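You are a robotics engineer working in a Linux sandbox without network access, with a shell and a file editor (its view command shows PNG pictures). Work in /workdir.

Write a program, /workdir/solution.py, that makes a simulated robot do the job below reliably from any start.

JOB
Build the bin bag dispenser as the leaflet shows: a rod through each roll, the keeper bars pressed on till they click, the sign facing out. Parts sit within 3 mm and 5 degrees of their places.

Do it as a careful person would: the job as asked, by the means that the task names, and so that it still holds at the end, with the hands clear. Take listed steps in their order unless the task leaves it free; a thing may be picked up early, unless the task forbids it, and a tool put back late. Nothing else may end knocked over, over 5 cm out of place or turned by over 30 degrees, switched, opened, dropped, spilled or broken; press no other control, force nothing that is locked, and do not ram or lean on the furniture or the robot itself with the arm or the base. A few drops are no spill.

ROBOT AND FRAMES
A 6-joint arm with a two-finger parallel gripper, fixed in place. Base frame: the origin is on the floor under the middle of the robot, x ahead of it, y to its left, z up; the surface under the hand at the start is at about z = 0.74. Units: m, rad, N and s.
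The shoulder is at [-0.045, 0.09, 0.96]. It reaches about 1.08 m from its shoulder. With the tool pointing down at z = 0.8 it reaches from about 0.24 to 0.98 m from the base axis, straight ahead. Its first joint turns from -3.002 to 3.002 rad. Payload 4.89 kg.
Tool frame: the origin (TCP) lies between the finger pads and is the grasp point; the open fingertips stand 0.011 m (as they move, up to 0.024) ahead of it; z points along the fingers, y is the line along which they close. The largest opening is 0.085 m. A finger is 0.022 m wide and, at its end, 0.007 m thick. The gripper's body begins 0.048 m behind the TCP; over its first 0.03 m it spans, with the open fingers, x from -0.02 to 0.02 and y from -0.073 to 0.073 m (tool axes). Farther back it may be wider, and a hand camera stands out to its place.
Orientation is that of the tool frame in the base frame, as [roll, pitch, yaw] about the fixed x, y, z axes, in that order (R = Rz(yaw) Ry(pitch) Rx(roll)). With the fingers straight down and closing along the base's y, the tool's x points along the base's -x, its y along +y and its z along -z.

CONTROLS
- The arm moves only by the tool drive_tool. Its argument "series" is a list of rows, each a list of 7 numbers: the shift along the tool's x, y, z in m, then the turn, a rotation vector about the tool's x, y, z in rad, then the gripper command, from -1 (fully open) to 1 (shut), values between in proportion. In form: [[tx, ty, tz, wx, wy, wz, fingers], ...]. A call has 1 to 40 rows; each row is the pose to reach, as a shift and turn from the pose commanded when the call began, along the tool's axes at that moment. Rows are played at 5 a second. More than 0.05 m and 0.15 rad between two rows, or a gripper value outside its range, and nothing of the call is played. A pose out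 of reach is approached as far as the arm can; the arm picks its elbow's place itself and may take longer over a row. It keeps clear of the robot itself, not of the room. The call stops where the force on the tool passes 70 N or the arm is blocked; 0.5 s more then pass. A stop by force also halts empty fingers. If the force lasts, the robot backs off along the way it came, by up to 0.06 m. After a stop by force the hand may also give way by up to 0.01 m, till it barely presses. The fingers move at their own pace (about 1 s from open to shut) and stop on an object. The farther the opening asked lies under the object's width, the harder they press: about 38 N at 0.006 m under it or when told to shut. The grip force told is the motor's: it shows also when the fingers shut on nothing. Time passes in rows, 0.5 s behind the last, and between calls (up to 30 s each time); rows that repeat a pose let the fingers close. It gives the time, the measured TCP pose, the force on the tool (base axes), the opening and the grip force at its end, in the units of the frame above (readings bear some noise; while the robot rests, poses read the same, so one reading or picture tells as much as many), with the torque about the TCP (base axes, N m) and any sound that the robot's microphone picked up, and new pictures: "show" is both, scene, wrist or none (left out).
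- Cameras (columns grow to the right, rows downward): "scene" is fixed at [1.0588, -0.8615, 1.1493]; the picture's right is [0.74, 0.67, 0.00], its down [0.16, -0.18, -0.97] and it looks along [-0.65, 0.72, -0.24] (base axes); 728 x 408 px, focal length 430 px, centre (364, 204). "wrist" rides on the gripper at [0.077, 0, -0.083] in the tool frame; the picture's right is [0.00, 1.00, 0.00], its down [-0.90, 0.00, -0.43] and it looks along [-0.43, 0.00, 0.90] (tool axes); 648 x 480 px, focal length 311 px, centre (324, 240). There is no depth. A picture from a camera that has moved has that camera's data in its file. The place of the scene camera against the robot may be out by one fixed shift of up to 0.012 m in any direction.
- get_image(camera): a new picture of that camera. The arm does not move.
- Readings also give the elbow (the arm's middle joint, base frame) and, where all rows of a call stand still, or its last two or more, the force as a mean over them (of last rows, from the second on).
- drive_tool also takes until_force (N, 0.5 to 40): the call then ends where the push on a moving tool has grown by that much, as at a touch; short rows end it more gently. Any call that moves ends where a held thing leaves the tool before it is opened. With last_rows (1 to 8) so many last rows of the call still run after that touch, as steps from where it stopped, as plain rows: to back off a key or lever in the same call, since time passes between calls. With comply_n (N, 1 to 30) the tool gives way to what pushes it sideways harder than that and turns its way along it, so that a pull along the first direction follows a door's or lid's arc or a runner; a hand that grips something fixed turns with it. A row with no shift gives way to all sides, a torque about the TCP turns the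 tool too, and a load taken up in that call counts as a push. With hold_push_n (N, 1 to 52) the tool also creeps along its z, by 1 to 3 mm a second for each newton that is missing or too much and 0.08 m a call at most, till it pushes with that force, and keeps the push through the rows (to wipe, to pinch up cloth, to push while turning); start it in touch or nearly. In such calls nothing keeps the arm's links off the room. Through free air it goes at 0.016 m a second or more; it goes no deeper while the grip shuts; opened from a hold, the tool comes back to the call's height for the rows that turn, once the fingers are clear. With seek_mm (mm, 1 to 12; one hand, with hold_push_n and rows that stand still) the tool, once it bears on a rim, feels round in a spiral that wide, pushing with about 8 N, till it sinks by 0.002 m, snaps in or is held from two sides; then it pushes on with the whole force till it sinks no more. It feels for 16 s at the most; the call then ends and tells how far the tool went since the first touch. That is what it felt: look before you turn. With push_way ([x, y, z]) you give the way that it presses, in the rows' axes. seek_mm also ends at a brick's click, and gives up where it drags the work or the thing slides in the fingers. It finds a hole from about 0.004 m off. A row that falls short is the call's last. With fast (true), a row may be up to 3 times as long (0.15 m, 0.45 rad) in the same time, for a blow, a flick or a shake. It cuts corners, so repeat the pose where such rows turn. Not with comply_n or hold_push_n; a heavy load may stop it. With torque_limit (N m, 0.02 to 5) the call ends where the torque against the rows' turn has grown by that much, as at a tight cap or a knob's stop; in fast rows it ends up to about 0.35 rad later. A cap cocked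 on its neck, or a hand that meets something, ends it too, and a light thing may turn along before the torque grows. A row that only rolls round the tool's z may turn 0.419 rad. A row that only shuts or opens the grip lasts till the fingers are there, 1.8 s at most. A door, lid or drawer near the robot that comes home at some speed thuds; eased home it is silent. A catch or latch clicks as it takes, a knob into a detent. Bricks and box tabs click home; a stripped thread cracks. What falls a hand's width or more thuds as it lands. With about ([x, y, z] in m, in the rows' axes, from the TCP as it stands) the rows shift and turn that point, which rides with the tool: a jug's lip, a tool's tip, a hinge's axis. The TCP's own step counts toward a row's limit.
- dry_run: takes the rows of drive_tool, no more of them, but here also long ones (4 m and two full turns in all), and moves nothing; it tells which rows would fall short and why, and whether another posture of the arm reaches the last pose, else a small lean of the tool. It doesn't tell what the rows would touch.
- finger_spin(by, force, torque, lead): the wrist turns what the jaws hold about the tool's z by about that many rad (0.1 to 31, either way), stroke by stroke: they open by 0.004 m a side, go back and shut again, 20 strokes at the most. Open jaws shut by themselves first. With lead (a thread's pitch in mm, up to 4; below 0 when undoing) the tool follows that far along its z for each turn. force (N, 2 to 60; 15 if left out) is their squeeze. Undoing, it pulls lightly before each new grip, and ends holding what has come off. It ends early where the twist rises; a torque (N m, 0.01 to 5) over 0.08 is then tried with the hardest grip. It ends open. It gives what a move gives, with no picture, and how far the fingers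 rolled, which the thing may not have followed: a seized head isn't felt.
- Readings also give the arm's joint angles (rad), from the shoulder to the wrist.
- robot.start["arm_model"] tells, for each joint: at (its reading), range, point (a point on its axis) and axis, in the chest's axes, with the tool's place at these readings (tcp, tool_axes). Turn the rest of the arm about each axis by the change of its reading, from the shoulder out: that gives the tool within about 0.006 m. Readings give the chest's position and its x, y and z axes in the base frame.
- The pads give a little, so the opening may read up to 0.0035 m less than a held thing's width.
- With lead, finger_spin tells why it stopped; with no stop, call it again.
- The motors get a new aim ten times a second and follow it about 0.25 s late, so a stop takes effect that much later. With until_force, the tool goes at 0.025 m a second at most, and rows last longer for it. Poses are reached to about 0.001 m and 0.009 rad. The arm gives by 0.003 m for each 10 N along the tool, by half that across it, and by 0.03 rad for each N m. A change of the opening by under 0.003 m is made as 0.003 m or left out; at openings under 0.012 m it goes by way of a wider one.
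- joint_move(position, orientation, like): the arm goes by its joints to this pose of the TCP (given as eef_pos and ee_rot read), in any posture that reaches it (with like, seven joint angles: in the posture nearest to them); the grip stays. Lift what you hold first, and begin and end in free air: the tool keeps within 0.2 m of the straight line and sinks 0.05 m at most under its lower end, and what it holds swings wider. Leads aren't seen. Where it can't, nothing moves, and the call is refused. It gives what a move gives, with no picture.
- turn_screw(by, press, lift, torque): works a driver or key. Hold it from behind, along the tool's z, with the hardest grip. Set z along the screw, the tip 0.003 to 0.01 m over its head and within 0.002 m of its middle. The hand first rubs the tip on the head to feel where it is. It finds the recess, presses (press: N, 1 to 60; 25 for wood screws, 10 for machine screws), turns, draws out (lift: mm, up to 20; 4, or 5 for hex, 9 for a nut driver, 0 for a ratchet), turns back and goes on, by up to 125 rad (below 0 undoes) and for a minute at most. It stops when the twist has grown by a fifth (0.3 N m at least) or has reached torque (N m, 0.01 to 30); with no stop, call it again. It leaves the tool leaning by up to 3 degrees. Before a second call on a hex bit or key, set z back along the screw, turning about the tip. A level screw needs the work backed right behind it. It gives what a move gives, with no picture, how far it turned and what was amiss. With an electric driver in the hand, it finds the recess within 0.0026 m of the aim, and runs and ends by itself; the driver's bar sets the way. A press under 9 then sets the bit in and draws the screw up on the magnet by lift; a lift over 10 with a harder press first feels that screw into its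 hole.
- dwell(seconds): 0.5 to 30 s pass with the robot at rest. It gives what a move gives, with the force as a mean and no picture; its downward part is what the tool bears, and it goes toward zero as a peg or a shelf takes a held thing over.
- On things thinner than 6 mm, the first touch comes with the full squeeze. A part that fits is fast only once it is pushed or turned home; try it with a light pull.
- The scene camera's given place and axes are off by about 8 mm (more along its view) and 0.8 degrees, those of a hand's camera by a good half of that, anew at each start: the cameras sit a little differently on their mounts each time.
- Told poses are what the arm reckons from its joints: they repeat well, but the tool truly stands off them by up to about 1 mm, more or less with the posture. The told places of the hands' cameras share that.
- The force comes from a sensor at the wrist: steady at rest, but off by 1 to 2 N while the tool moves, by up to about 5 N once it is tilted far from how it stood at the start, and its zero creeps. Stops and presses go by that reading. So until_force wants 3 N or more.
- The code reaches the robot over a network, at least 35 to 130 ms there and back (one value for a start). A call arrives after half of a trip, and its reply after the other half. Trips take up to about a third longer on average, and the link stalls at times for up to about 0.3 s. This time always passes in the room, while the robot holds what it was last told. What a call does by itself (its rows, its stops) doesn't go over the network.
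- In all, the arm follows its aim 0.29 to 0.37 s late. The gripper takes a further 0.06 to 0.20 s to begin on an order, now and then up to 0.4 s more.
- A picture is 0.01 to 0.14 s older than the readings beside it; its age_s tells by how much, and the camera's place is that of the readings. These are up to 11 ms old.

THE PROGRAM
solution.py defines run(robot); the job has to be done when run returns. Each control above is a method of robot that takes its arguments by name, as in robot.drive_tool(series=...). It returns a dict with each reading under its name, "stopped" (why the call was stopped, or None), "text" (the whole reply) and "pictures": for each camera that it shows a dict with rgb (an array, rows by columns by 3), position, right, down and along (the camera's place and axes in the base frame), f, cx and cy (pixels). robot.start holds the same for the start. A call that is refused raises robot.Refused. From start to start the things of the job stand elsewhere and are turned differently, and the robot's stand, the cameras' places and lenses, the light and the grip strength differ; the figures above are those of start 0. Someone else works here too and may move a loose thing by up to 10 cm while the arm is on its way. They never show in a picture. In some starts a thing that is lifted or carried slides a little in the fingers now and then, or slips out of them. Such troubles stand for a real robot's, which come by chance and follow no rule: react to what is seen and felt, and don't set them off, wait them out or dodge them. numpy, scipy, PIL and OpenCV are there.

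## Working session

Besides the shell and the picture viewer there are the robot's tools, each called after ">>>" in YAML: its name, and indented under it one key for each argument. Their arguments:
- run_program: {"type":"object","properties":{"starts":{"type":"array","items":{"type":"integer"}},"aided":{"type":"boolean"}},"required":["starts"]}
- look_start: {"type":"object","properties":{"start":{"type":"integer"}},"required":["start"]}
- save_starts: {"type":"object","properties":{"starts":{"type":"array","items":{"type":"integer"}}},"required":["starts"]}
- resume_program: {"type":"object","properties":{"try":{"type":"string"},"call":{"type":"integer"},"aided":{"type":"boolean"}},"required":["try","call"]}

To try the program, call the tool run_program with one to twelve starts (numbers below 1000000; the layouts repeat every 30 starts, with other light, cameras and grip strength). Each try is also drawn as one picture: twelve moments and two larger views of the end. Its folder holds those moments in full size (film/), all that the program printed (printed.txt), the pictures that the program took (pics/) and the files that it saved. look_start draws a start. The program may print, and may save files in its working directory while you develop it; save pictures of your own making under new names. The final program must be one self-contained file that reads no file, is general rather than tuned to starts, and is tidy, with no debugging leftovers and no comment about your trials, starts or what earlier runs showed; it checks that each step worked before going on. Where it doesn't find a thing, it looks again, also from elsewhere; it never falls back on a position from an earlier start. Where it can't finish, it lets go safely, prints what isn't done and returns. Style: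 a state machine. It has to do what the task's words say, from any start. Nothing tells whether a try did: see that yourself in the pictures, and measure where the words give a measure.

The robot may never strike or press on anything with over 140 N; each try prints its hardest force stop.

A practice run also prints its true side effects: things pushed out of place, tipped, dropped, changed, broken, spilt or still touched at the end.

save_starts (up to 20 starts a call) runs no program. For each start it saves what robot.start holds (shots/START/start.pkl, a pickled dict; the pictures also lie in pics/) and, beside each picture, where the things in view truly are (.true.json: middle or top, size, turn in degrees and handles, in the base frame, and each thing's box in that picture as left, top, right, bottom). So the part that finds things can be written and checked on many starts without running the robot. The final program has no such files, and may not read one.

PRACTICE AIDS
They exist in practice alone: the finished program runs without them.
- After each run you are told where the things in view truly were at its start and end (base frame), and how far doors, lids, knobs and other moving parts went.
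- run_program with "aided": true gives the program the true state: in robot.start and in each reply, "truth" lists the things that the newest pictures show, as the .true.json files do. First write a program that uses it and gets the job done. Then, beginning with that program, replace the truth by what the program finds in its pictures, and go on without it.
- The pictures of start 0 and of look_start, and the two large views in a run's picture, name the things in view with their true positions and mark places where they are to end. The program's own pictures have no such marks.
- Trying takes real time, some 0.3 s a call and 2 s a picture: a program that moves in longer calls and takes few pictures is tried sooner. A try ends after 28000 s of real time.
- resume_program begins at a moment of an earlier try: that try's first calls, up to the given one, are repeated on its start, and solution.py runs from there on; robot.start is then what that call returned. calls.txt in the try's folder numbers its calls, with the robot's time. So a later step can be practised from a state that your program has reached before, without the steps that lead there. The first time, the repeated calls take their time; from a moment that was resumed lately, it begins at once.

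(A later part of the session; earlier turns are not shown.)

```bash
cd /workdir; cat src/b_shapes.py src/d_arm.py; grep -n "^def \|^class \|    def " src/a_geom.py
```

```text
# ---------------------------------------------------------------- what the parts look like

NOTHING, PALE, SLATE, WOOD, ORANGE, STEEL, WHITE, BLUE, GREEN, BLACK, BORE, BOARD, PRINT = range(13)

# Typical colour of each paint, with the table's grey at 1.
COLOURS = np.array([[1.0, 1.0, 1.0], [1.0, 1.0, 1.0], [0.42, 0.48, 0.55], [0.80, 0.55, 0.28],
                    [1.30, 0.62, 0.28], [1.05, 1.05, 1.05], [1.35, 1.35, 1.30], [0.20, 0.50, 1.00],
                    [0.32, 0.78, 0.30], [0.16, 0.16, 0.17], [0.15, 0.09, 0.05], [1.45, 1.45, 1.42],
                    [1.0, 1.0, 1.0]])

# The bands (from, to, softness) of lightness, redness and blueness in which each paint shows.
GREY = (-0.12, 0.14, 0.08), (-0.22, 0.15, 0.1)
BANDS = {PALE: ((0.6, 9, 0.15), *GREY),
         WHITE: ((0.7, 9, 0.2), *GREY),
         BOARD: ((1.12, 9, 0.2), *GREY),
         STEEL: ((-1, 9, 0.1), *GREY),
         SLATE: ((0.04, 0.78, 0.1), (-0.4, 0.03, 0.08), (-0.05, 0.38, 0.08)),
         WOOD: ((0.08, 1.3, 0.05), (0.17, 0.6, 0.08), (-1.2, -0.22, 0.1)),
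         ORANGE: ((0.25, 9, 0.1), (0.52, 9, 0.14), (-9, -0.2, 0.1)),
         BLUE: ((-1, 9, 0.1), (-9, -0.2, 0.1), (0.32, 9, 0.12)),
         GREEN: ((-1, 9, 0.1), (-9, -0.25, 0.1), (-9, -0.2, 0.1)),
         BLACK: ((-1, 0.5, 0.15), (-0.15, 0.18, 0.1), (-0.2, 0.2, 0.1)),
         BORE: ((-1, 0.45, 0.15), (-0.1, 9, 0.1))}
PLAIN_SLATE = (0.04, 1.1, 0.1), (-0.25, -0.035, 0.03), (0.0, 0.2, 0.04)

# How far the edges of each paint are told by tint alone, and not by lightness.
BY_TINT = np.array([{WOOD: 0.6, ORANGE: 0.95}.get(paint, 0.3) for paint in range(len(COLOURS))])

TABLE_Z = 0.74
FLOOR = 0.008            # thickness of the base
CHANNEL_X = 0.095        # the side plates stand this far from the base's middle
CHANNEL_TOP = 0.024
SIGN_SLOT_Y = -0.124
SIGN_SLOT_TOP = 0.018
PLATE_H = 0.066
NOTCH_PITCH = 0.072
NOTCH_FLOOR = 0.042
SIGN_H, SIGN_HALF = 0.036, 0.075
KEEPER_H = 0.0165
KEEPER_SKIRT = 0.008     # how far a keeper bar sinks over its plate
ROD_R, ROD_HALF = 0.006, 0.118
ROLL_R, ROLL_HALF, BORE_R = 0.0256, 0.082, 0.0105
RACK_FLOOR, RACK_PITCH, RIB_TOP = 0.006, 0.045, 0.020
CRADLE_Z = 0.0418        # height of the axis of a roll that lies between two ribs of the rack
REST_PITCH, REST_ROD_Z = 0.040, 0.020
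ROD_Z = FLOOR + NOTCH_FLOOR + ROD_R
ROLL_SAG = BORE_R - ROD_R


class Solid:
    """A convex outline (anticlockwise, in the two axes after `axis`) drawn out along `axis`, and scaled at its ends."""

    def __init__(self, outline, axis, lo, hi, paint, scales=(1, 1)):
        low, high = (np.roll(np.column_stack([np.full(len(outline), float(end)), np.multiply(outline, scale)]), axis, 1)
                     for end, scale in zip((lo, hi), scales))
        normals, along = np.cross(np.roll(low, -1, axis=0) - low, high - low), EYE[axis]
        normals /= np.linalg.norm(normals, axis=1, keepdims=True)
        self.paint = paint
        self.corners = np.vstack([low, high])
        self.normals = np.vstack([normals, along, -along])
        self.offsets = np.r_[(normals * low).sum(1), hi, -lo]
        self.edges = []
        for i, normal in enumerate(normals):
            j = (i + 1) % len(normals)
            self.edges += [(low[i], low[j], normal, -along), (high[i], high[j], normal, along),
                           (low[i], high[i], normals[i - 1], normal)]

    def entry(self, origin, rays):
        """Distance along each ray at which it enters (infinite where it misses), and the normal there."""
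        rate = rays @ self.normals.T
        rate[np.abs(rate) < 1e-12] = 1e-12
        t = (self.offsets - origin @ self.normals.T) / rate
        entries = np.where(rate < 0, t, -np.inf)
        enter, leave = entries.max(1), np.where(rate > 0, t, np.inf).min(1)
        return np.where((enter < leave) & (enter > 0), enter, np.inf), self.normals[entries.argmax(1)]

    def gap(self, points):
        return (points @ self.normals.T - self.offsets).max(1)


def box(x, y, z, paint):
    (x0, x1), (y0, y1) = sorted(x), sorted(y)
    return Solid([(x0, y0), (x1, y0), (x1, y1), (x0, y1)], 2, *z, paint)


def barrel(radius, lo, hi, paint, sides, axis=1, scales=(1, 1)):
    angles = 2 * np.pi * (np.arange(sides) + 0.5) / sides
    return Solid(radius * np.column_stack([np.cos(angles), np.sin(angles)]), axis, lo, hi, paint, scales)


def chamfered(radius, half, length, end_radius, paint, sides):
    scale = end_radius / radius
    return [barrel(radius, *span(half - length), paint, sides),
            barrel(radius, -half, length - half, paint, sides, scales=(scale, 1)),
            barrel(radius, half - length, half, paint, sides, scales=(1, scale))]


def span(half, middle=0.0):
    return middle - half, middle + half


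class Shape:
    """Solids, with sample points along their edges. Long parts lie along their y axis."""

    def __init__(self, solids):
        self.solids = solids
        self.corners = np.vstack([s.corners for s in solids])
        self.lo, self.hi = self.corners.min(0), self.corners.max(0)
        self.middle, self.half = (self.lo + self.hi) / 2, (self.hi - self.lo) / 2
        self.radius = np.linalg.norm(self.corners - self.middle, axis=1).max()
        rows = []
        for solid in solids:
            for a, b, face1, face2 in solid.edges:
                length = np.linalg.norm(b - a)
                if length < 0.0017:
                    continue
                count = 1 if length < 0.0035 else max(3, int(length / (0.003 if length < 0.04 else 0.006)))
                trim = min(0.0012 / length, 0.3)
                for s in trim + (1 - 2 * trim) * (np.arange(count) + 0.5) / count:
                    rows.append(np.r_[a + s * (b - a), (b - a) / length, face1, face2, solid.paint])
        rows = np.array(rows)
        self.points, self.tangents, self.face1, self.face2 = (rows[:, i:i + 3] for i in (0, 3, 6, 9))
        self.paints = rows[:, 12].astype(int)
        self.probes = np.vstack([self.corners, self.points, [s.corners.mean(0) for s in solids]])

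    def gap(self, points, limit):
        """How near the points come to this shape, as far as that is under `limit`."""
        points = points[((points > self.lo - limit) & (points < self.hi + limit)).all(1)]
        return min(limit, *(s.gap(points).min() for s in self.solids)) if len(points) else limit


def base_shape():
    solids = [box(span(0.112), span(0.124, -0.010), (0, FLOOR), PALE),
              box(span(0.0795), span(0.0063, SIGN_SLOT_Y), (FLOOR, SIGN_SLOT_TOP), SLATE)]
    solids += [box(span(0.0083, x), span(0.1094), (FLOOR, CHANNEL_TOP), SLATE) for x in span(CHANNEL_X)]
    return Shape(solids)


def plate_shape():
    half, foot, bevel, notch = 0.105, 0.002, 0.003, 0.0065
    body = [(foot - half, 0), (half - foot, 0), (half, foot), (half, NOTCH_FLOOR), (-half, NOTCH_FLOOR), (-half, foot)]
    cuts = [-half] + [y + s * notch for y in (-NOTCH_PITCH, 0, NOTCH_PITCH) for s in (-1, 1)] + [half]
    widths = [bevel] + [0.004] * 6 + [bevel]
    teeth = [[(a, NOTCH_FLOOR), (b, NOTCH_FLOOR), (b, PLATE_H - bevel), (b - wb, PLATE_H), (a + wa, PLATE_H),
              (a, PLATE_H - bevel)] for a, b, wa, wb in zip(cuts[::2], cuts[1::2], widths[::2], widths[1::2])]
    return Shape([Solid(outline, 0, *span(0.003), SLATE) for outline in [body] + teeth])


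def sign_shape():
    """The print is on the side towards -x, with its blue field towards -y."""
    return Shape([box(span(0.002), span(SIGN_HALF), (0, SIGN_H), WHITE),
                  box((-0.00205, -0.002), span(0.0725), (0.002, SIGN_H - 0.002), PRINT)])


def rack_shape():
    solids = [box(span(0.063), span(0.085), (0, RACK_FLOOR), WOOD)]
    for x, slot in ((-RACK_PITCH, 0.0034), (0.0, 0.0034), (RACK_PITCH, 0.0024)):
        solids += [box((x + s * slot, x + s * (slot + 0.006)), span(0.06), (RACK_FLOOR, RIB_TOP), WOOD)
                   for s in (-1, 1)]
    return Shape(solids)


def rest_shape():
    solids = [box((0.05 * s, 0.06 * s), span(0.06), (0, 0.006), WOOD) for s in (-1, 1)]
    for y in span(0.066):
        solids.append(box(span(0.06), span(0.006, y), (0, REST_ROD_Z - ROD_R), WOOD))
        solids += [box((a * s, b * s), span(0.006, y), (REST_ROD_Z - ROD_R, 0.022), WOOD)
                   for a, b in ((0.007, 0.033), (0.047, 0.06)) for s in (-1, 1)]
    return Shape(solids)


def roll_shape(paint):
    return Shape(chamfered(ROLL_R, ROLL_HALF, 0.001, ROLL_R - 0.001, paint, 28) +
                 [barrel(0.0124, *span(ROLL_HALF + 1e-4), WOOD, 20), barrel(BORE_R, *span(ROLL_HALF + 2e-4), BORE, 20)])


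def rod_shape():
    return Shape(chamfered(ROD_R + 0.0001, ROD_HALF, 0.003, 0.0046, STEEL, 14))


def keeper_shape():
    return Shape([box(span(0.008), span(0.1095), (0, KEEPER_H), ORANGE)])


def leaflet_shape():
    """A board on a stand; its lower edge runs along x, and it leans back along y."""
    return Shape([Solid([(0, 0.002), (0.003, 0), (0.155, 0.263), (0.152, 0.265)], 0, *span(0.21), BOARD),
                  Solid([(0.01, 0), (0.15, 0), (0.15, 0.245)], 0, *span(0.15), PRINT)])


@lru_cache(None)
def hand_shape(millimetres):
    """Fingers, links, body and camera in the tool frame, at an opening of so many millimetres."""
    tip, inner = tips_ahead(millimetres / 1000), millimetres / 2000
    finger = [(inner, tip), (inner, tip - 0.057), (inner + 0.031, tip - 0.057), (inner + 0.031, tip - 0.047),
              (inner + 0.008, tip)]
    links = [(0.008, -0.095), (0.07, -0.095), (max(0.058, inner + 0.031), -0.065), (inner + 0.031, tip - 0.047),
             (inner + 0.004, tip - 0.04), (0.007, -0.075)]
    solids = []
    for outline, half in ((finger, 0.0115), (links, 0.02)):
        solids.append(Solid(outline, 0, *span(half), PRINT))
        solids.append(Solid([(-y, z) for y, z in reversed(outline)], 0, *span(half), PRINT))
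    solids.append(box(span(0.02), span(0.03), (-0.078, -0.05), PRINT))
    solids.append(barrel(0.042, -0.24, -0.078, PRINT, 12, axis=2))
    solids.append(box((0.04, 0.102), span(0.022), (-0.122, -0.082), PRINT))
    return Shape(solids)


def pads_shape(opening):
    """The dark rubber of the two pads in the tool frame, and the fingers behind it."""
    tip, inner = tips_ahead(opening), opening / 2 + 0.0002
    outline = [(tip - 0.034, -0.011), (tip - 0.004, -0.011), (tip, -0.006), (tip, 0.005), (tip - 0.004, 0.011),
               (tip - 0.034, 0.011)]
    solids = []
    for s in (-1, 1):
        solids += [Solid(outline, 1, *sorted((s * inner, s * (inner + 0.002))), BLACK),
                   Solid(outline, 1, *sorted((s * (inner + 0.002), s * (inner + 0.007))), PRINT),
                   box(span(0.02), (s * (inner - 0.01), s * (inner + 0.01)), (-0.06, tip - 0.034), PRINT)]
    return Shape(solids)


class Part:
    """A thing whose pose is kept relative to the thing that carries it.

    `width` is what the fingers span when they take it the usual way. When it is lost, its `berths` (where it last
    stood and where it was to go, each a carrier and a pose on it) and its `home` are the first places to look in.
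    """

    def __init__(self, name, shape, carrier=None, local=Pose(), width=0.0):
        self.name, self.shape, self.width = name, shape, width
        self.carrier, self.local = carrier, local
        self.round = shape is not None and len(shape.solids[0].corners) > 20
        self.lost, self.tumbled = False, False
        self.home, self.berths = (carrier, local), []

    @property
    def pose(self):
        return self.local if self.carrier is None else self.carrier.pose @ self.local

    @pose.setter
    def pose(self, pose):
        self.local = pose if self.carrier is None else self.carrier.pose.inv() @ pose

    @property
    def centre(self):
        return self.pose @ self.shape.middle

    @property
    def known(self):
        return not self.lost and (self.carrier is None or self.carrier.known)

    @property
    def threaded(self):
        return self.round and self.carrier.round

    @property
    def on_end(self):
        return abs(self.pose.R[2, 1]) > 0.7

    def flipped(self, *rotvec):
        """The pose after a turn about its own middle and axes."""
        return self.pose @ Pose(self.shape.middle, turn(rotvec)) @ Pose(-self.shape.middle)

    def width_along(self, way):
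        """How thick it is along this one of its own directions."""
        return self.width if self.round else 2 * self.shape.half[np.abs(way).argmax()]

    def put_on(self, carrier, pose=None):
        self.carrier, self.pose = carrier, pose or self.pose

    def goes_with(self, other):
        return self is other or (self.carrier is not None and self.carrier.goes_with(other))

    def gap(self, other, limit):
        """How near two parts come, as far as that is under `limit`."""
        there = other.pose.inv() @ self.pose
        if np.linalg.norm(there @ self.shape.middle - other.shape.middle) > self.shape.radius + other.shape.radius + limit:
            return limit
        return min(other.shape.gap(there @ self.shape.probes, limit), self.shape.gap(there.inv() @ other.shape.probes, limit))


def cast(parts, origin, rays):
    """Distance to, paint of and normal of what each ray meets first."""
    depth, paint, facing = np.full(len(rays), np.inf), np.full(len(rays), NOTHING), np.zeros((len(rays), 3))
    origin = np.broadcast_to(origin, rays.shape)
    for part in parts:
        pose = part.pose
        start, way = pose.inv() @ origin, rays @ pose.R
        near = np.flatnonzero(np.linalg.norm(np.cross(part.shape.middle - start, way), axis=1) < part.shape.radius)
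        for solid in part.shape.solids if len(near) else ():
            t, normal = solid.entry(start[near], way[near])
            first = t < depth[near]
            hit = near[first]
            depth[hit], paint[hit], facing[hit] = t[first], solid.paint, normal[first] @ pose.R.T
    return depth, paint, facing


# ---------------------------------------------------------------- the arm

class Setback(Exception):
    """A step did not work as it should."""


class Kinematics:
    """The arm in its elbow-up posture: what it reaches, and where its links are then."""

    UPPER, FORE, SIDE, WRIST, TOOL = 0.425, 0.392, 0.134, 0.1, 0.242
    LINK_RADIUS = 0.06
    MAST = (-0.17, -0.16)
    ROLL_LIMIT = 2.99

    def __init__(self, start):
        self.origin = vec(*start["chest position"]) + (0.06, 0.0, 0.0)

    def solve(self, pose):
        """Returns the last joint's angle, the reach to spare and the joints from the elbow on."""
        z = pose.R[:, 2]
        wrist = pose.p - self.TOOL * z - self.origin
        swing = heading_of(wrist) - math.asin(min(1.0, self.SIDE / max(math.hypot(*wrist[:2]), 1e-6)))
        out, side = level(swing), level(swing + math.pi / 2)
        link = unit(np.cross(z, side))
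        roll = math.atan2(np.cross(-link, pose.R[:, 0]) @ z, -link @ pose.R[:, 0])
        fore_end = wrist - self.WRIST * link - self.SIDE * side
        reach = np.linalg.norm(fore_end)
        lift = math.atan2(fore_end[2], fore_end @ out) + math.acos(
            min(1.0, (reach ** 2 + self.UPPER ** 2 - self.FORE ** 2) / (2 * reach * self.UPPER)))
        elbow = self.UPPER * (out * math.cos(lift) + UP * math.sin(lift))
        camera = pose.p + 0.08 * pose.R[:, 0] - 0.1 * z
        spare = min(self.UPPER + self.FORE - 0.006 - reach, reach - 0.17, fore_end @ out - 0.08,
                    0.85 - abs(z @ side), (self.ROLL_LIMIT - abs(roll)) / 8,
                    *(math.dist(point[:2], self.MAST) - 0.13 for point in (elbow, elbow + self.SIDE * side)),
                    *(math.dist(point[:2], self.origin[:2]) - 0.23 for point in (pose.p, camera)))
        joints = [elbow, fore_end, wrist - self.WRIST * link, wrist, wrist + 0.06 * z]
        return roll, spare, np.array(joints) + self.origin

    def spare(self, pose):
        return self.solve(pose)[1]

    def links(self, pose):
        joints = self.solve(pose)[2]
        return np.linspace(joints[:-1], joints[1:], 9).reshape(-1, 3)

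    def with_roll(self, p, z, roll):
        """The pose at `p` that points along `z` with the last joint at `roll`."""
        x = unit(np.cross(level(heading_of(p) + math.pi / 2), z) + 1e-9)
        pose = Pose(p, np.column_stack([x, np.cross(z, x), z]))
        return pose @ Pose(R=turn(UP * (roll - self.solve(pose)[0])))

    def drawn_in(self, pose):
        """The pose shifted level, towards the middle of the arm's range, till the arm reaches it with ease."""
        wrist = pose.p - self.TOOL * pose.R[:, 2] - self.origin
        way = level(heading_of(wrist)) * np.sign(0.5 - math.hypot(*wrist[:2]))
        roll = np.clip(self.solve(pose)[0], 0.06 - self.ROLL_LIMIT, self.ROLL_LIMIT - 0.06)
        for distance in np.arange(0, 0.3, 0.01):
            drawn = self.with_roll(pose.p + way * distance, pose.R[:, 2], roll) if distance else pose
            if self.spare(drawn) > 0.006:
                return drawn
        return pose

    def sweep(self, a, b):
        """A way from a to b that swings round the arm's foot and turns the last joint within its range."""
        def polar(pose):
            wrist = pose.p - self.TOOL * pose.R[:, 2] - self.origin
            azimuth = heading_of(wrist)
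            return np.r_[azimuth, math.hypot(*wrist[:2]), pose.p[2], self.solve(pose)[0],
                         turn(-UP * azimuth) @ pose.R[:, 2]]

        first, last = polar(a), polar(b)

        def way(s):
            azimuth, radius, height, roll, *z = first + s * (last - first)
            z = turn(UP * azimuth) @ unit(z)
            return self.with_roll(np.r_[(self.origin + level(azimuth) * radius + self.TOOL * z)[:2], height], z, roll)

        return way


def straight(a, b):
    swing = rotvec_of(a.R.T @ b.R)
    return lambda s: Pose(a.p + s * (b.p - a.p), a.R @ turn(s * swing))


def distances(a, b):
    return np.linalg.norm(b.p - a.p), np.linalg.norm(rotvec_of(a.R.T @ b.R))


def steps(way, length=0.04):
    """Poses along a way, after its start, near enough to each other to be rows."""
    count = 1
    while True:
        poses = [way(k / count) for k in range(count + 1)]
        excess = (np.array([distances(a, b) for a, b in zip(poses, poses[1:])]) / (length, 0.14)).max()
        if excess <= 1 or count > 200:
            return poses[1:]
        count = math.ceil(count * min(excess, 8))


class Arm:
    """Drives the tool through poses given in the base frame; `aim` is the pose that was last commanded."""

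    FULL_OPENING = 0.085

    def __init__(self, robot):
        self.robot, self.sounds = robot, []
        self.read(robot.start)
        self.aim, self.asked = self.pose, self.opening

    def read(self, reading):
        self.reading = reading
        self.pose = Pose(reading["eef_pos"], Rotation.from_euler("xyz", reading["ee_rot"]).as_matrix())
        if reading.get("heard"):
            self.sounds.append(str(reading["heard"]))

    @property
    def opening(self):
        return self.reading["opening"]

    @property
    def force(self):
        return vec(*self.reading["ft_force"])

    def picture(self):
        return (self.reading.get("pictures") or {}).get("wrist") or \
            self.robot.get_image(camera="wrist")["pictures"]["wrist"]

    def play(self, poses, **options):
        """One call; tells whether all of its rows were played."""
        fingers = float(np.clip(1 - 2 * self.asked / self.FULL_OPENING, -1, 1))
        rows = [[*q.p.tolist(), *rotvec_of(q.R).tolist(), fingers] for q in (self.aim.inv() @ p for p in poses)]
        held = self.opening if self.asked == 0 and self.reading["gripper_force"] > 10 else 0.0
        try:
            self.read(self.robot.drive_tool(series=rows, **options))
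        except self.robot.Refused as refusal:
            raise Setback(f"a move was refused ({refusal})") from refusal
        arrived = not self.reading["stopped"] and not any(key.startswith("out of reach") for key in self.reading)
        if arrived:
            self.aim = straight(poses[-1], self.pose)(0.25 if np.linalg.norm(self.force) < 3 else 0.0)
        else:
            line = [straight(a, b)(s) for a, b in zip([self.aim] + poses, poses) for s in np.linspace(0, 1, 21)]
            self.aim = min(line, key=lambda pose: np.dot(distances(pose, self.pose), (1, 0.05)))
            if distances(self.aim, self.pose)[0] > 0.005:
                self.aim = self.pose
        if held > 0.002 and self.opening < 0.4 * held:
            raise Setback("the part has slipped out of the fingers")
        return arrived

    def grip(self, opening):
        self.asked = opening
        self.play([self.aim])

    def follow(self, poses, rest=2, **options):
        poses = poses + poses[-1:] * rest
        return all(self.play(poses[first:first + 40], **options) for first in range(0, len(poses), 40))

    def move(self, goal, length=0.02, **options):
        if not self.follow(steps(straight(self.aim, goal), length), **options):
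            raise Setback("the arm was held up on its way")

    def feel(self, goal, force, length=0.004):
        """Goes slowly towards the pose; tells whether it got there without meeting that force."""
        return self.follow(steps(straight(self.aim, goal), length), rest=0, until_force=force)
18:def vec(*values):
22:def unit(v):
26:def level(heading):
30:def heading_of(v):
34:def wrap(angle):
38:def turn(rotvec):
42:def rotvec_of(R):
46:class Pose:
49:    def __init__(self, p=(0, 0, 0), R=EYE):
52:    def __matmul__(self, other):
58:    def inv(self):
61:    def moved(self, shift):
64:    def at_height(self, z):
68:    def yaw(self):
72:def flat(x, y, z, yaw=0.0):
76:def upright(pose, up=UP):
83:def hand_axes(heading, lean=0.0):
94:def tips_ahead(opening):
```

```bash
cd /workdir; cat dev/ed.py; cat dev/rp.py; cat dev/replay.py; sed -n 60,97p src/a_geom.py; head -20 src/a_geom.py; grep -n FINGER_HALF src/*.py
```

```text
def sub(f,a,b,c=1):
    f={'a':'src/a_geom.py','b':'src/b_shapes.py','c':'src/c_vision.py','d':'src/d_arm.py','e':'src/e_bench.py','f':'src/f_pilot.py','g':'src/g_worker.py','h':'src/h_job.py'}.get(f,f)
    s=open(f).read(); assert s.count(a)>=1,(f,a); open(f,'w').write(s.replace(a,b) if c==0 else s.replace(a,b,c))
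def cut(f,a,b,new):
    f={'a':'src/a_geom.py','b':'src/b_shapes.py','c':'src/c_vision.py','d':'src/d_arm.py','e':'src/e_bench.py','f':'src/f_pilot.py','g':'src/g_worker.py','h':'src/h_job.py'}.get(f,f)
    s=open(f).read(); i=s.index(a); k=s.index(b,i+1) if b else len(s); open(f,'w').write(s[:i]+new+s[k:])
"""offline: restore a Job at a snapshot of a run"""
import glob
exec(open('dev/lib.py').read())
_s=open('dev/spy.py').read(); exec(_s[:_s.index('RESUME=None')])
def rundir(r):
    a=str(r).split('_'); return glob.glob(f'runs/{int(a[0]):03d}_start'+(a[1] if len(a)>1 else '*'))[0]
def dec(l):
    l=dict(l)
    if l.get('pictures'): l['pictures']={c:dict(p,rgb=cv2.imdecode(p['rgb'],1)) if np.ndim(p['rgb'])<3 else p for c,p in l['pictures'].items()}
    return l
class Stop(Exception): pass
class Fake:
    class Refused(Exception): pass
    def __init__(s,rec,n=0): s.rec=rec; s.start=dec(rec[0][2]); s.n=n; s.live=False
    def __getattr__(s,name):
        def call(**kw):
            if not s.live or s.n+1>=len(s.rec) or s.rec[s.n+1][0]!=name: raise Stop((s.n,name))
            s.n+=1; return dec(s.rec[s.n][2])
        return call
class Run:
    def __init__(s,r): s.dir=rundir(r); s.rec,s.models=pickle.load(open(s.dir+'/rec.pkl','rb'))
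    def snap(s,n,tag=''):
        c=[m for m in s.models if m[0]<=n and tag in m[1]]
        return c[-1]
    def job(s,n,tag=''):
        m=s.snap(n,tag); f=Fake(s.rec,n); j=Job(f); load_state(j,m[2])
        k=n
        while 'eef_pos' not in s.rec[k][2]: k-=1
        j.arm.read(dec(s.rec[k][2]))
        if s.rec[n][2].get('pictures'): j.arm.pose=told_pose(s.rec[n][2]['pictures']['wrist'])@j.pilot.camera.mount.inv()
        j.arm.aim=j.arm.pose; j.pilot.track(); return j
    def view(s,n,j):
        k=n
        while 'opening' not in s.rec[k][2]: k-=1
        return View(dec(s.rec[n][2])['pictures']['wrist'],s.rec[k][2]['opening'],j.pilot.camera)
    def show(s,ns,scale=1,tag='',crop=None):
        ims=[]
        for n in ns:
            j=s.job(n,tag); im=draw(s.view(n,j),j.bench.scene,scale=scale)
            if crop: im=im[crop[1]*scale:crop[3]*scale,crop[0]*scale:crop[2]*scale].copy()
            cv2.putText(im,str(n),(5,18),0,0.6,(0,255,255),2); ims.append(im)
        return ims
def save(ims,cols=2,path='v/a.png'):
    while len(ims)%cols and len(ims)>cols: ims=ims+[ims[0]*0]
    cv2.imwrite(path,np.vstack([np.hstack(ims[i:i+cols]) for i in range(0,len(ims),cols)]))
if __name__=='__main__' and len(sys.argv)>2 and sys.argv[0].endswith('rp.py'):
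    save(Run(sys.argv[1]).show([int(a) for a in sys.argv[2:]],scale=2 if len(sys.argv)==3 else 1))
"""dev/replay.py RUN... : runs solution.py (spy build) on the recorded replies; log in /tmp/rep/RUN/log.txt"""
import sys,os,glob,pickle,re,cv2,numpy as np
def rundir(r):
    a=str(r).split('_'); return glob.glob(f'/workdir/runs/{int(a[0]):03d}_start'+(a[1] if len(a)>1 else '*'))[0]
def dec(l):
    l=dict(l)
    if l.get('pictures'): l['pictures']={c:dict(p,rgb=cv2.imdecode(p['rgb'],1)) for c,p in l['pictures'].items()}
    return l
class End(BaseException): pass
class Fake:
    class Refused(Exception): pass
    def __init__(s,rec): s.rec=rec; s.start=dec(rec[0][2]); s.n=0; s.last=s.start
    def get_image(s,**kw):
        s.n+=1
        while s.n<len(s.rec) and s.rec[s.n][0]!='get_image': s.n+=1
        if s.n>=len(s.rec): raise End
        return dec(s.rec[s.n][2])
    def drive_tool(s,**kw):
        if s.n+1>=len(s.rec): raise End
        if s.rec[s.n+1][0]=='drive_tool': s.n+=1; s.last=dec(s.rec[s.n][2])
        return s.last
def stats(path):
    E={}; bad=[]
    for l in open(path):
        m=re.match(r'\s+(seen|one|load)#(\d+) ([a-z ]+) (True|False|\d).*err \[(.*)\]',l)
        if m:
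            if m[4]=='False': bad.append(m[1]+m[2]+' '+m[3]); continue
            E.setdefault(m[1],[]).append([float(x) for x in m[5].split(',')])
        if l.startswith('!!'): bad.append(l.strip())
    return ' '.join(f'{k}:{len(v)} rms{np.sqrt(np.mean(np.square(v),0)).round(2)} max{np.abs(v).max():.1f}' for k,v in E.items())+'\n     '+'; '.join(bad)[:300]
if __name__=='__main__':
  for r in sys.argv[1:]:
    d=rundir(r); rec,_=pickle.load(open(d+'/rec.pkl','rb')); o=f'/tmp/rep/{r}'; os.makedirs(o,exist_ok=True); os.chdir(o)
    g={}; exec(compile(open('/workdir/solution.py').read(),'solution','exec'),g)
    so=sys.stdout; sys.stdout=open('out.txt','w'); g['run'](Fake(rec)); sys.stdout=so
    print(r,'was',stats(d+'/log.txt')); print(r,'now',stats('log.txt'),flush=True)

    def moved(self, shift):
        return Pose(self.p + shift, self.R)

    def at_height(self, z):
        return Pose((self.p[0], self.p[1], z), self.R)

    @property
    def yaw(self):
        return heading_of(self.R[:, 0])


def flat(x, y, z, yaw=0.0):
    return Pose((x, y, z), turn(UP * yaw))


def upright(pose, up=UP):
    """The pose turned about its y axis till its z axis is as near to `up` as can be."""
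    y = pose.R[:, 1]
    x = unit(np.cross(y, up))
    return Pose(pose.p, np.column_stack([x, y, np.cross(x, y)]))


def hand_axes(heading, lean=0.0):
    """Tool axes with the fingers down, leaning towards `heading`, the camera behind them."""
    ahead = level(heading)
    z = ahead * math.sin(lean) - UP * math.cos(lean)
    x = -ahead * math.cos(lean) - UP * math.sin(lean)
    return np.column_stack([x, np.cross(z, x), z])


FINGER_HALF = 0.0105     # half the width of a finger, near its tip


def tips_ahead(opening):
    """How far the fingertips stand ahead of the TCP at this opening."""
    return math.sqrt(0.0575 ** 2 - (opening / 2 - 0.0057) ** 2) - 0.033

import math
from collections import Counter, namedtuple
from enum import Enum
from functools import cached_property, lru_cache
from itertools import islice, product

import cv2
import numpy as np
from scipy.ndimage import distance_transform_edt
from scipy.spatial.transform import Rotation

UP = np.array([0.0, 0.0, 1.0])
EYE = np.eye(3)


# ---------------------------------------------------------------- geometry

def vec(*values):
    return np.array(values, float)

src/a_geom.py:91:FINGER_HALF = 0.0105     # half the width of a finger, near its tip
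src/h_job.py:530:            return straddle(centred(), ROD_HALF + FINGER_HALF + offset, 0.01, 0, way, 0, tilt)
src/h_job.py:548:            rod.pose = centred() @ Pose((0, (centred().inv() @ arm.pose.p)[1] - ROD_HALF - FINGER_HALF, 0))
```

```bash
cd /workdir; cat dev/spy.py; cat dev/build.sh; cat dev/lg
```

```text
# ================================================================ development spy (not part of the program)
import pickle, sys, time, traceback
_NAMES={'base':'dispenser base','leaflet':'dispenser leaflet','sign':'colour sign','blue roll':'blue bag roll','green roll':'green bag roll','black roll':'black bag roll'}
class Spy:
    def __init__(s,robot):
        s.r=robot; s.start=robot.start; s.Refused=robot.Refused; s.n=0; s.rec=[]; s.out=open('log.txt','w'); s.truth=robot.start.get('truth') or []; s.t=0; s.pics=0; s.models=[]; s.job=[]; s.plan=None
        s.keep('start',{},robot.start)
    def keep(s,name,kw,l):
        m={k:v for k,v in l.items() if k not in('pictures','text')}
        if l.get('pictures'):
            m['pictures']={c:dict(p,rgb=cv2.imencode('.png',np.asarray(p['rgb']))[1]) for c,p in l['pictures'].items() if c=='wrist'}; s.truth=l.get('truth') or []; s.pics+=1
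        s.rec.append((name,kw,m))
    def drop(s,kw):
        j=s.job[0] if s.job else None; p=j and j.pilot.load; rows=kw['series']
        if not p or not DROPS or len(rows)<9 or 'until_force' in kw: return False
        key=p.name.split()[-1]+('+rod' if len(j.bench.group(p))>1 else '')
        if s.plan is None:
            s.rng=np.random.default_rng(int(abs(s.start['eef_pos'][0])*1e4)+DROPS[0]); s.plan=list(DROPS[1])
        if key not in s.plan: return False
        s.plan.remove(key); k=int(s.rng.integers(max(2,len(rows)//6),len(rows)-1))
        l=s.r.drive_tool(series=rows[:k]); s.n+=1; s.keep('drive_tool',dict(series=rows[:k]),l)
        for g in (1-2*(l['opening']+0.012)/0.085,1):
            kw2=dict(series=[[0,0,0,0,0,0,float(max(g,-1))]]); l=s.r.drive_tool(**kw2); s.n+=1; s.keep('drive_tool',kw2,l)
        s.say(f"    .{s.n} DROP {key} row {k}/{len(rows)} {l['eef_pos']} o={l['opening']}"); s.dropped=dict(l,stopped='dropped'); return True
    def say(s,*a): print(*a,file=s.out); s.out.flush()
    def __getattr__(s,name):
        def call(**kw):
            if name=='drive_tool' and s.drop(kw): return s.dropped
            l=getattr(s.r,name)(**kw); s.n+=1; s.keep(name,kw,l); s.t=l.get('t',s.t)
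            if name=='drive_tool':
                odd=[k[:12]+':'+str(v)[:70] for k,v in l.items() if k.startswith(('out of','heard'))]+(['STOP '+l['stopped'][:60]] if l['stopped'] else [])
                s.say(f"    .{s.n} t={l['t']} {len(kw['series'])}r {kw.get('until_force','')} {l['eef_pos']} F{l['ft_force']} o={l['opening']}",*odd)
            return l
        return call
    def error(s,part):
        ts=[t for t in s.truth if t['name']==_NAMES.get(part.name,part.name)]
        if not ts: return ''
        c=part.pose@(0,0.0965,0.1325) if part.name=='leaflet' else part.centre
        t=min(ts,key=lambda t:np.linalg.norm(c-t['centre']))
        return 'err %s tilt %s'%((part.pose.R.T@(c-t['centre'])*1000).round(1).tolist(),t['tilt'])
def dump_state(j):
    b=j.bench; cam=j.pilot.camera; al=[b.table,b.hand]+b.parts+[b.astray]
    return dict(parts=[(p.local.p.tolist(),p.local.R.tolist(),al.index(p.carrier) if p.carrier else None,p.lost) for p in al],tumbled=[p.tumbled for p in al],
        cam=(cam.error.p.tolist(),cam.error.R.tolist(),None if cam.grey is None else cam.grey.tolist(),cam.mask_margin),done=[al.index(p) for p in j.done],surveyed=j.surveyed,berths=[[(al.index(c),q.p.tolist(),q.R.tolist()) for c,q in p.berths] for p in al],asked=j.arm.asked)
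def load_state(j,s):
    b=j.bench; cam=j.pilot.camera; al=[b.table,b.hand]+b.parts+[b.astray]
    for p,(q,R,c,lost) in zip(al,s['parts']): p.local=Pose(q,R); p.carrier=None if c is None else al[c]; p.lost=lost
    for p,bs in zip(al,s.get('berths',[])): p.berths=[(al[c],Pose(q,R)) for c,q,R in bs]
    for p,t in zip(al,s.get('tumbled',[])): p.tumbled=t
    cam.error=Pose(*s['cam'][:2]); cam.grey=np.float32(s['cam'][2]); cam.mask_margin=s['cam'][3]; j.done={al[i] for i in s['done']}; j.surveyed=s['surveyed']; j.arm.asked=s['asked']
def verdict(spy):
    try:
        ts=spy.r.get_image(camera='scene')['truth']; b=next(t for t in ts if t['name']=='dispenser base'); F=flat(*b['centre'][:2],0,math.radians(b['yaw']))@Pose((0,0.01,0)); out=[]
        want={'side plate':[(x,0,.781) for x in(-.095,.095)],'keeper bar':[(x,0,.815) for x in(-.095,.095)],'rod':[(0,y,.796) for y in(-.072,0,.072)],'colour sign':[(0,-.124,.766)],'blue bag roll':[(0,.072,.792)],'green bag roll':[(0,0,.792)],'black bag roll':[(0,-.072,.792)]}
        for t in ts:
            if t['name'] in want: e=min((F.inv()@np.array(t['centre'])-w for w in want[t['name']]),key=np.linalg.norm)*1000; out.append('%s %.1f'%(t['name'].split()[0],np.linalg.norm(e))+('(%.1f)'%e[0] if t['name'][-3:] in('rod','oll') else ''))
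        spy.say('VERDICT',len(out),', '.join(out))
    except Exception as e: spy.say('VERDICT ?',e)
RESUME=None
_run=run
def run(robot):
    spy=Spy(robot); job=spy.job
    def snap(tag):
        b=job[0].bench; cam=job[0].pilot.camera
        spy.models.append((spy.n,tag,dump_state(job[0])))
    def wrap_(cls,name,show):
        f=getattr(cls,name)
        def g(self,*a,**k):
            r=f(self,*a,**k); show(self,r,*a,**k); return r
        setattr(cls,name,g)
    def ev(b,views,p): return '%d/%d/%d'%tuple(100*np.array(evidence(views,b.scene,p))[:3])
    def on_borne(b,r,views,p,*a): spy.say(f'  seen#{spy.n}',p.name,bool(r),ev(b,views,p),spy.error(p)); snap('seen '+p.name)
    def on_one(b,r,v,p): spy.say(f'  one#{spy.n}',p.name,bool(r),np.round(evidence([v],b.scene,*b.group(p)),2).tolist(),spy.error(p)); snap('one '+p.name)
    def on_find(b,r,views,p,*a,**k): spy.say(f'  find#{spy.n}',p.name,r,ev(b,views,p) if r else '',p.centre.round(3)); snap('find '+p.name)
    def on_cal(b,r,views,*a,**k): c=views[0].camera.error; spy.say('  cal',(c.p*1000).round(1),(rotvec_of(c.R)*1000).round(1),b.table.pose.p[2].round(4)); snap('cal')
    wrap_(Bench,'borne_out',on_borne); wrap_(Bench,'confirm_as_one',on_one); wrap_(Bench,'find',on_find); wrap_(Bench,'calibrate',on_cal)
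    wrap_(Bench,'find_again',lambda b,r,v,p,*a: (spy.say(f'  fallen#{spy.n}',p.name,r,p.carrier.name,p.centre.round(3),p.pose.R[2].round(2),spy.error(p)),snap('fallen')))
    wrap_(View,'blue_field',lambda v,r,*a: spy.say('  blue %.2f'%r)); wrap_(View,'groove',lambda v,r,*a: r and spy.say('  groove %.2f'%r))
    wrap_(Job,'push_rod',lambda j,r,roll,rod,side: (spy.say(f'  pushrod#{spy.n}','at %.1f'%(rod.local.p[1]*1000),'side',side*round(rod.local.R[1,1]),spy.error(rod),spy.error(roll)),snap('rod')))
    wrap_(Job,'choose_grip',lambda j,r,p,*a: spy.say('  grip',p.name,(p.pose.inv()@r.pose).p.round(3),r.pose.R[:,2].round(2),'cpu %.0f'%time.process_time()))
    wrap_(Job,'hook_in',lambda j,r,*a: spy.say('  hook',r,(j.bench.sign.local@j.bench.sign.shape.middle*1000).round(1)))
    wrap_(Job,'pushed_along',lambda j,r,*a: spy.say('  pushed',r))
    wrap_(Bench,'gone',lambda b,r,v: r and spy.say('  gone',[p.name for p in r]))
    wrap_(Job,'next_state',lambda j,r: (spy.say('==',r.name,spy.n,'t',spy.t,'cpu %.0f'%time.process_time()),snap('== '+r.name)))
    wrap_(Job,'seated',lambda j,r,p: (spy.say('  seated',r,(p.local.p*1000).round(1),spy.error(p)),snap('seated')))
    def on_load(j,r,v):
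        p=j.pilot.load; spy.say(f'  load#{spy.n}',p.name,ev(j.bench,[v],p),(p.local@p.shape.middle*1000).round(1).tolist(),'pitch %.1f'%math.degrees(math.asin(p.local.R[2,1])),'slope %.1f'%math.degrees(math.asin(p.pose.R[2,1])),spy.error(p)); snap('load')
    wrap_(Job,'measure_load',on_load)
    init=Job.__init__
    def init2(self,r):
        job.append(self); init(self,r)
        if RESUME: load_state(self,RESUME); self.pilot.track()
    Job.__init__=init2
    si=Setback.__init__
    def si2(self,*a): spy.say('!!',*a); snap('setback'); si(self,*a)
    Setback.__init__=si2
    if ONLY:
        fo=Job.first_open
        Job.first_open=lambda j,parts: fo(j,[p for p in parts if ONLY(j,p)])
    try: _run(spy)
    except BaseException:
        spy.say(traceback.format_exc()); print(traceback.format_exc()[-600:])
    finally:
        verdict(spy)
        pickle.dump((spy.rec,spy.models),open('rec.pkl','wb'))
DROPS=None; ONLY=None
#!/bin/bash
cd /workdir; cat src/*.py > solution.py; [ "$1" = clean ] || { cat dev/spy.py >> solution.py; echo "$1" >> solution.py; }; python -m py_compile solution.py && python -m pyflakes solution.py 2>/dev/null; wc -l solution.py
#!/bin/bash
# dev/lg RUN_START [from-call] [to-call] : short log
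r=${1%_*}; s=${1#*_}; [ "$r" = "$1" ] && s='*'
d=$(ls -d /workdir/runs/$(printf %03d $r)_start$s); awk -v n=${2:-0} -v m=${3:-99999} '{ if (match($0,/^    \.[0-9]+/)) c=substr($0,6,RLENGTH-5)+0; if (c>=n && c<=m) print }' $d/log.txt | ( [ -n "$ALL" ] && cat || grep -vP '^    \.[0-9]* t=[0-9.]* [0-9]*r  .*o=[0-9.]*$' ) | sed 's/STOP stopped in row \([0-9]*\): the force on the tool changed.*/TOUCH \1/' | cut -c1-170
```

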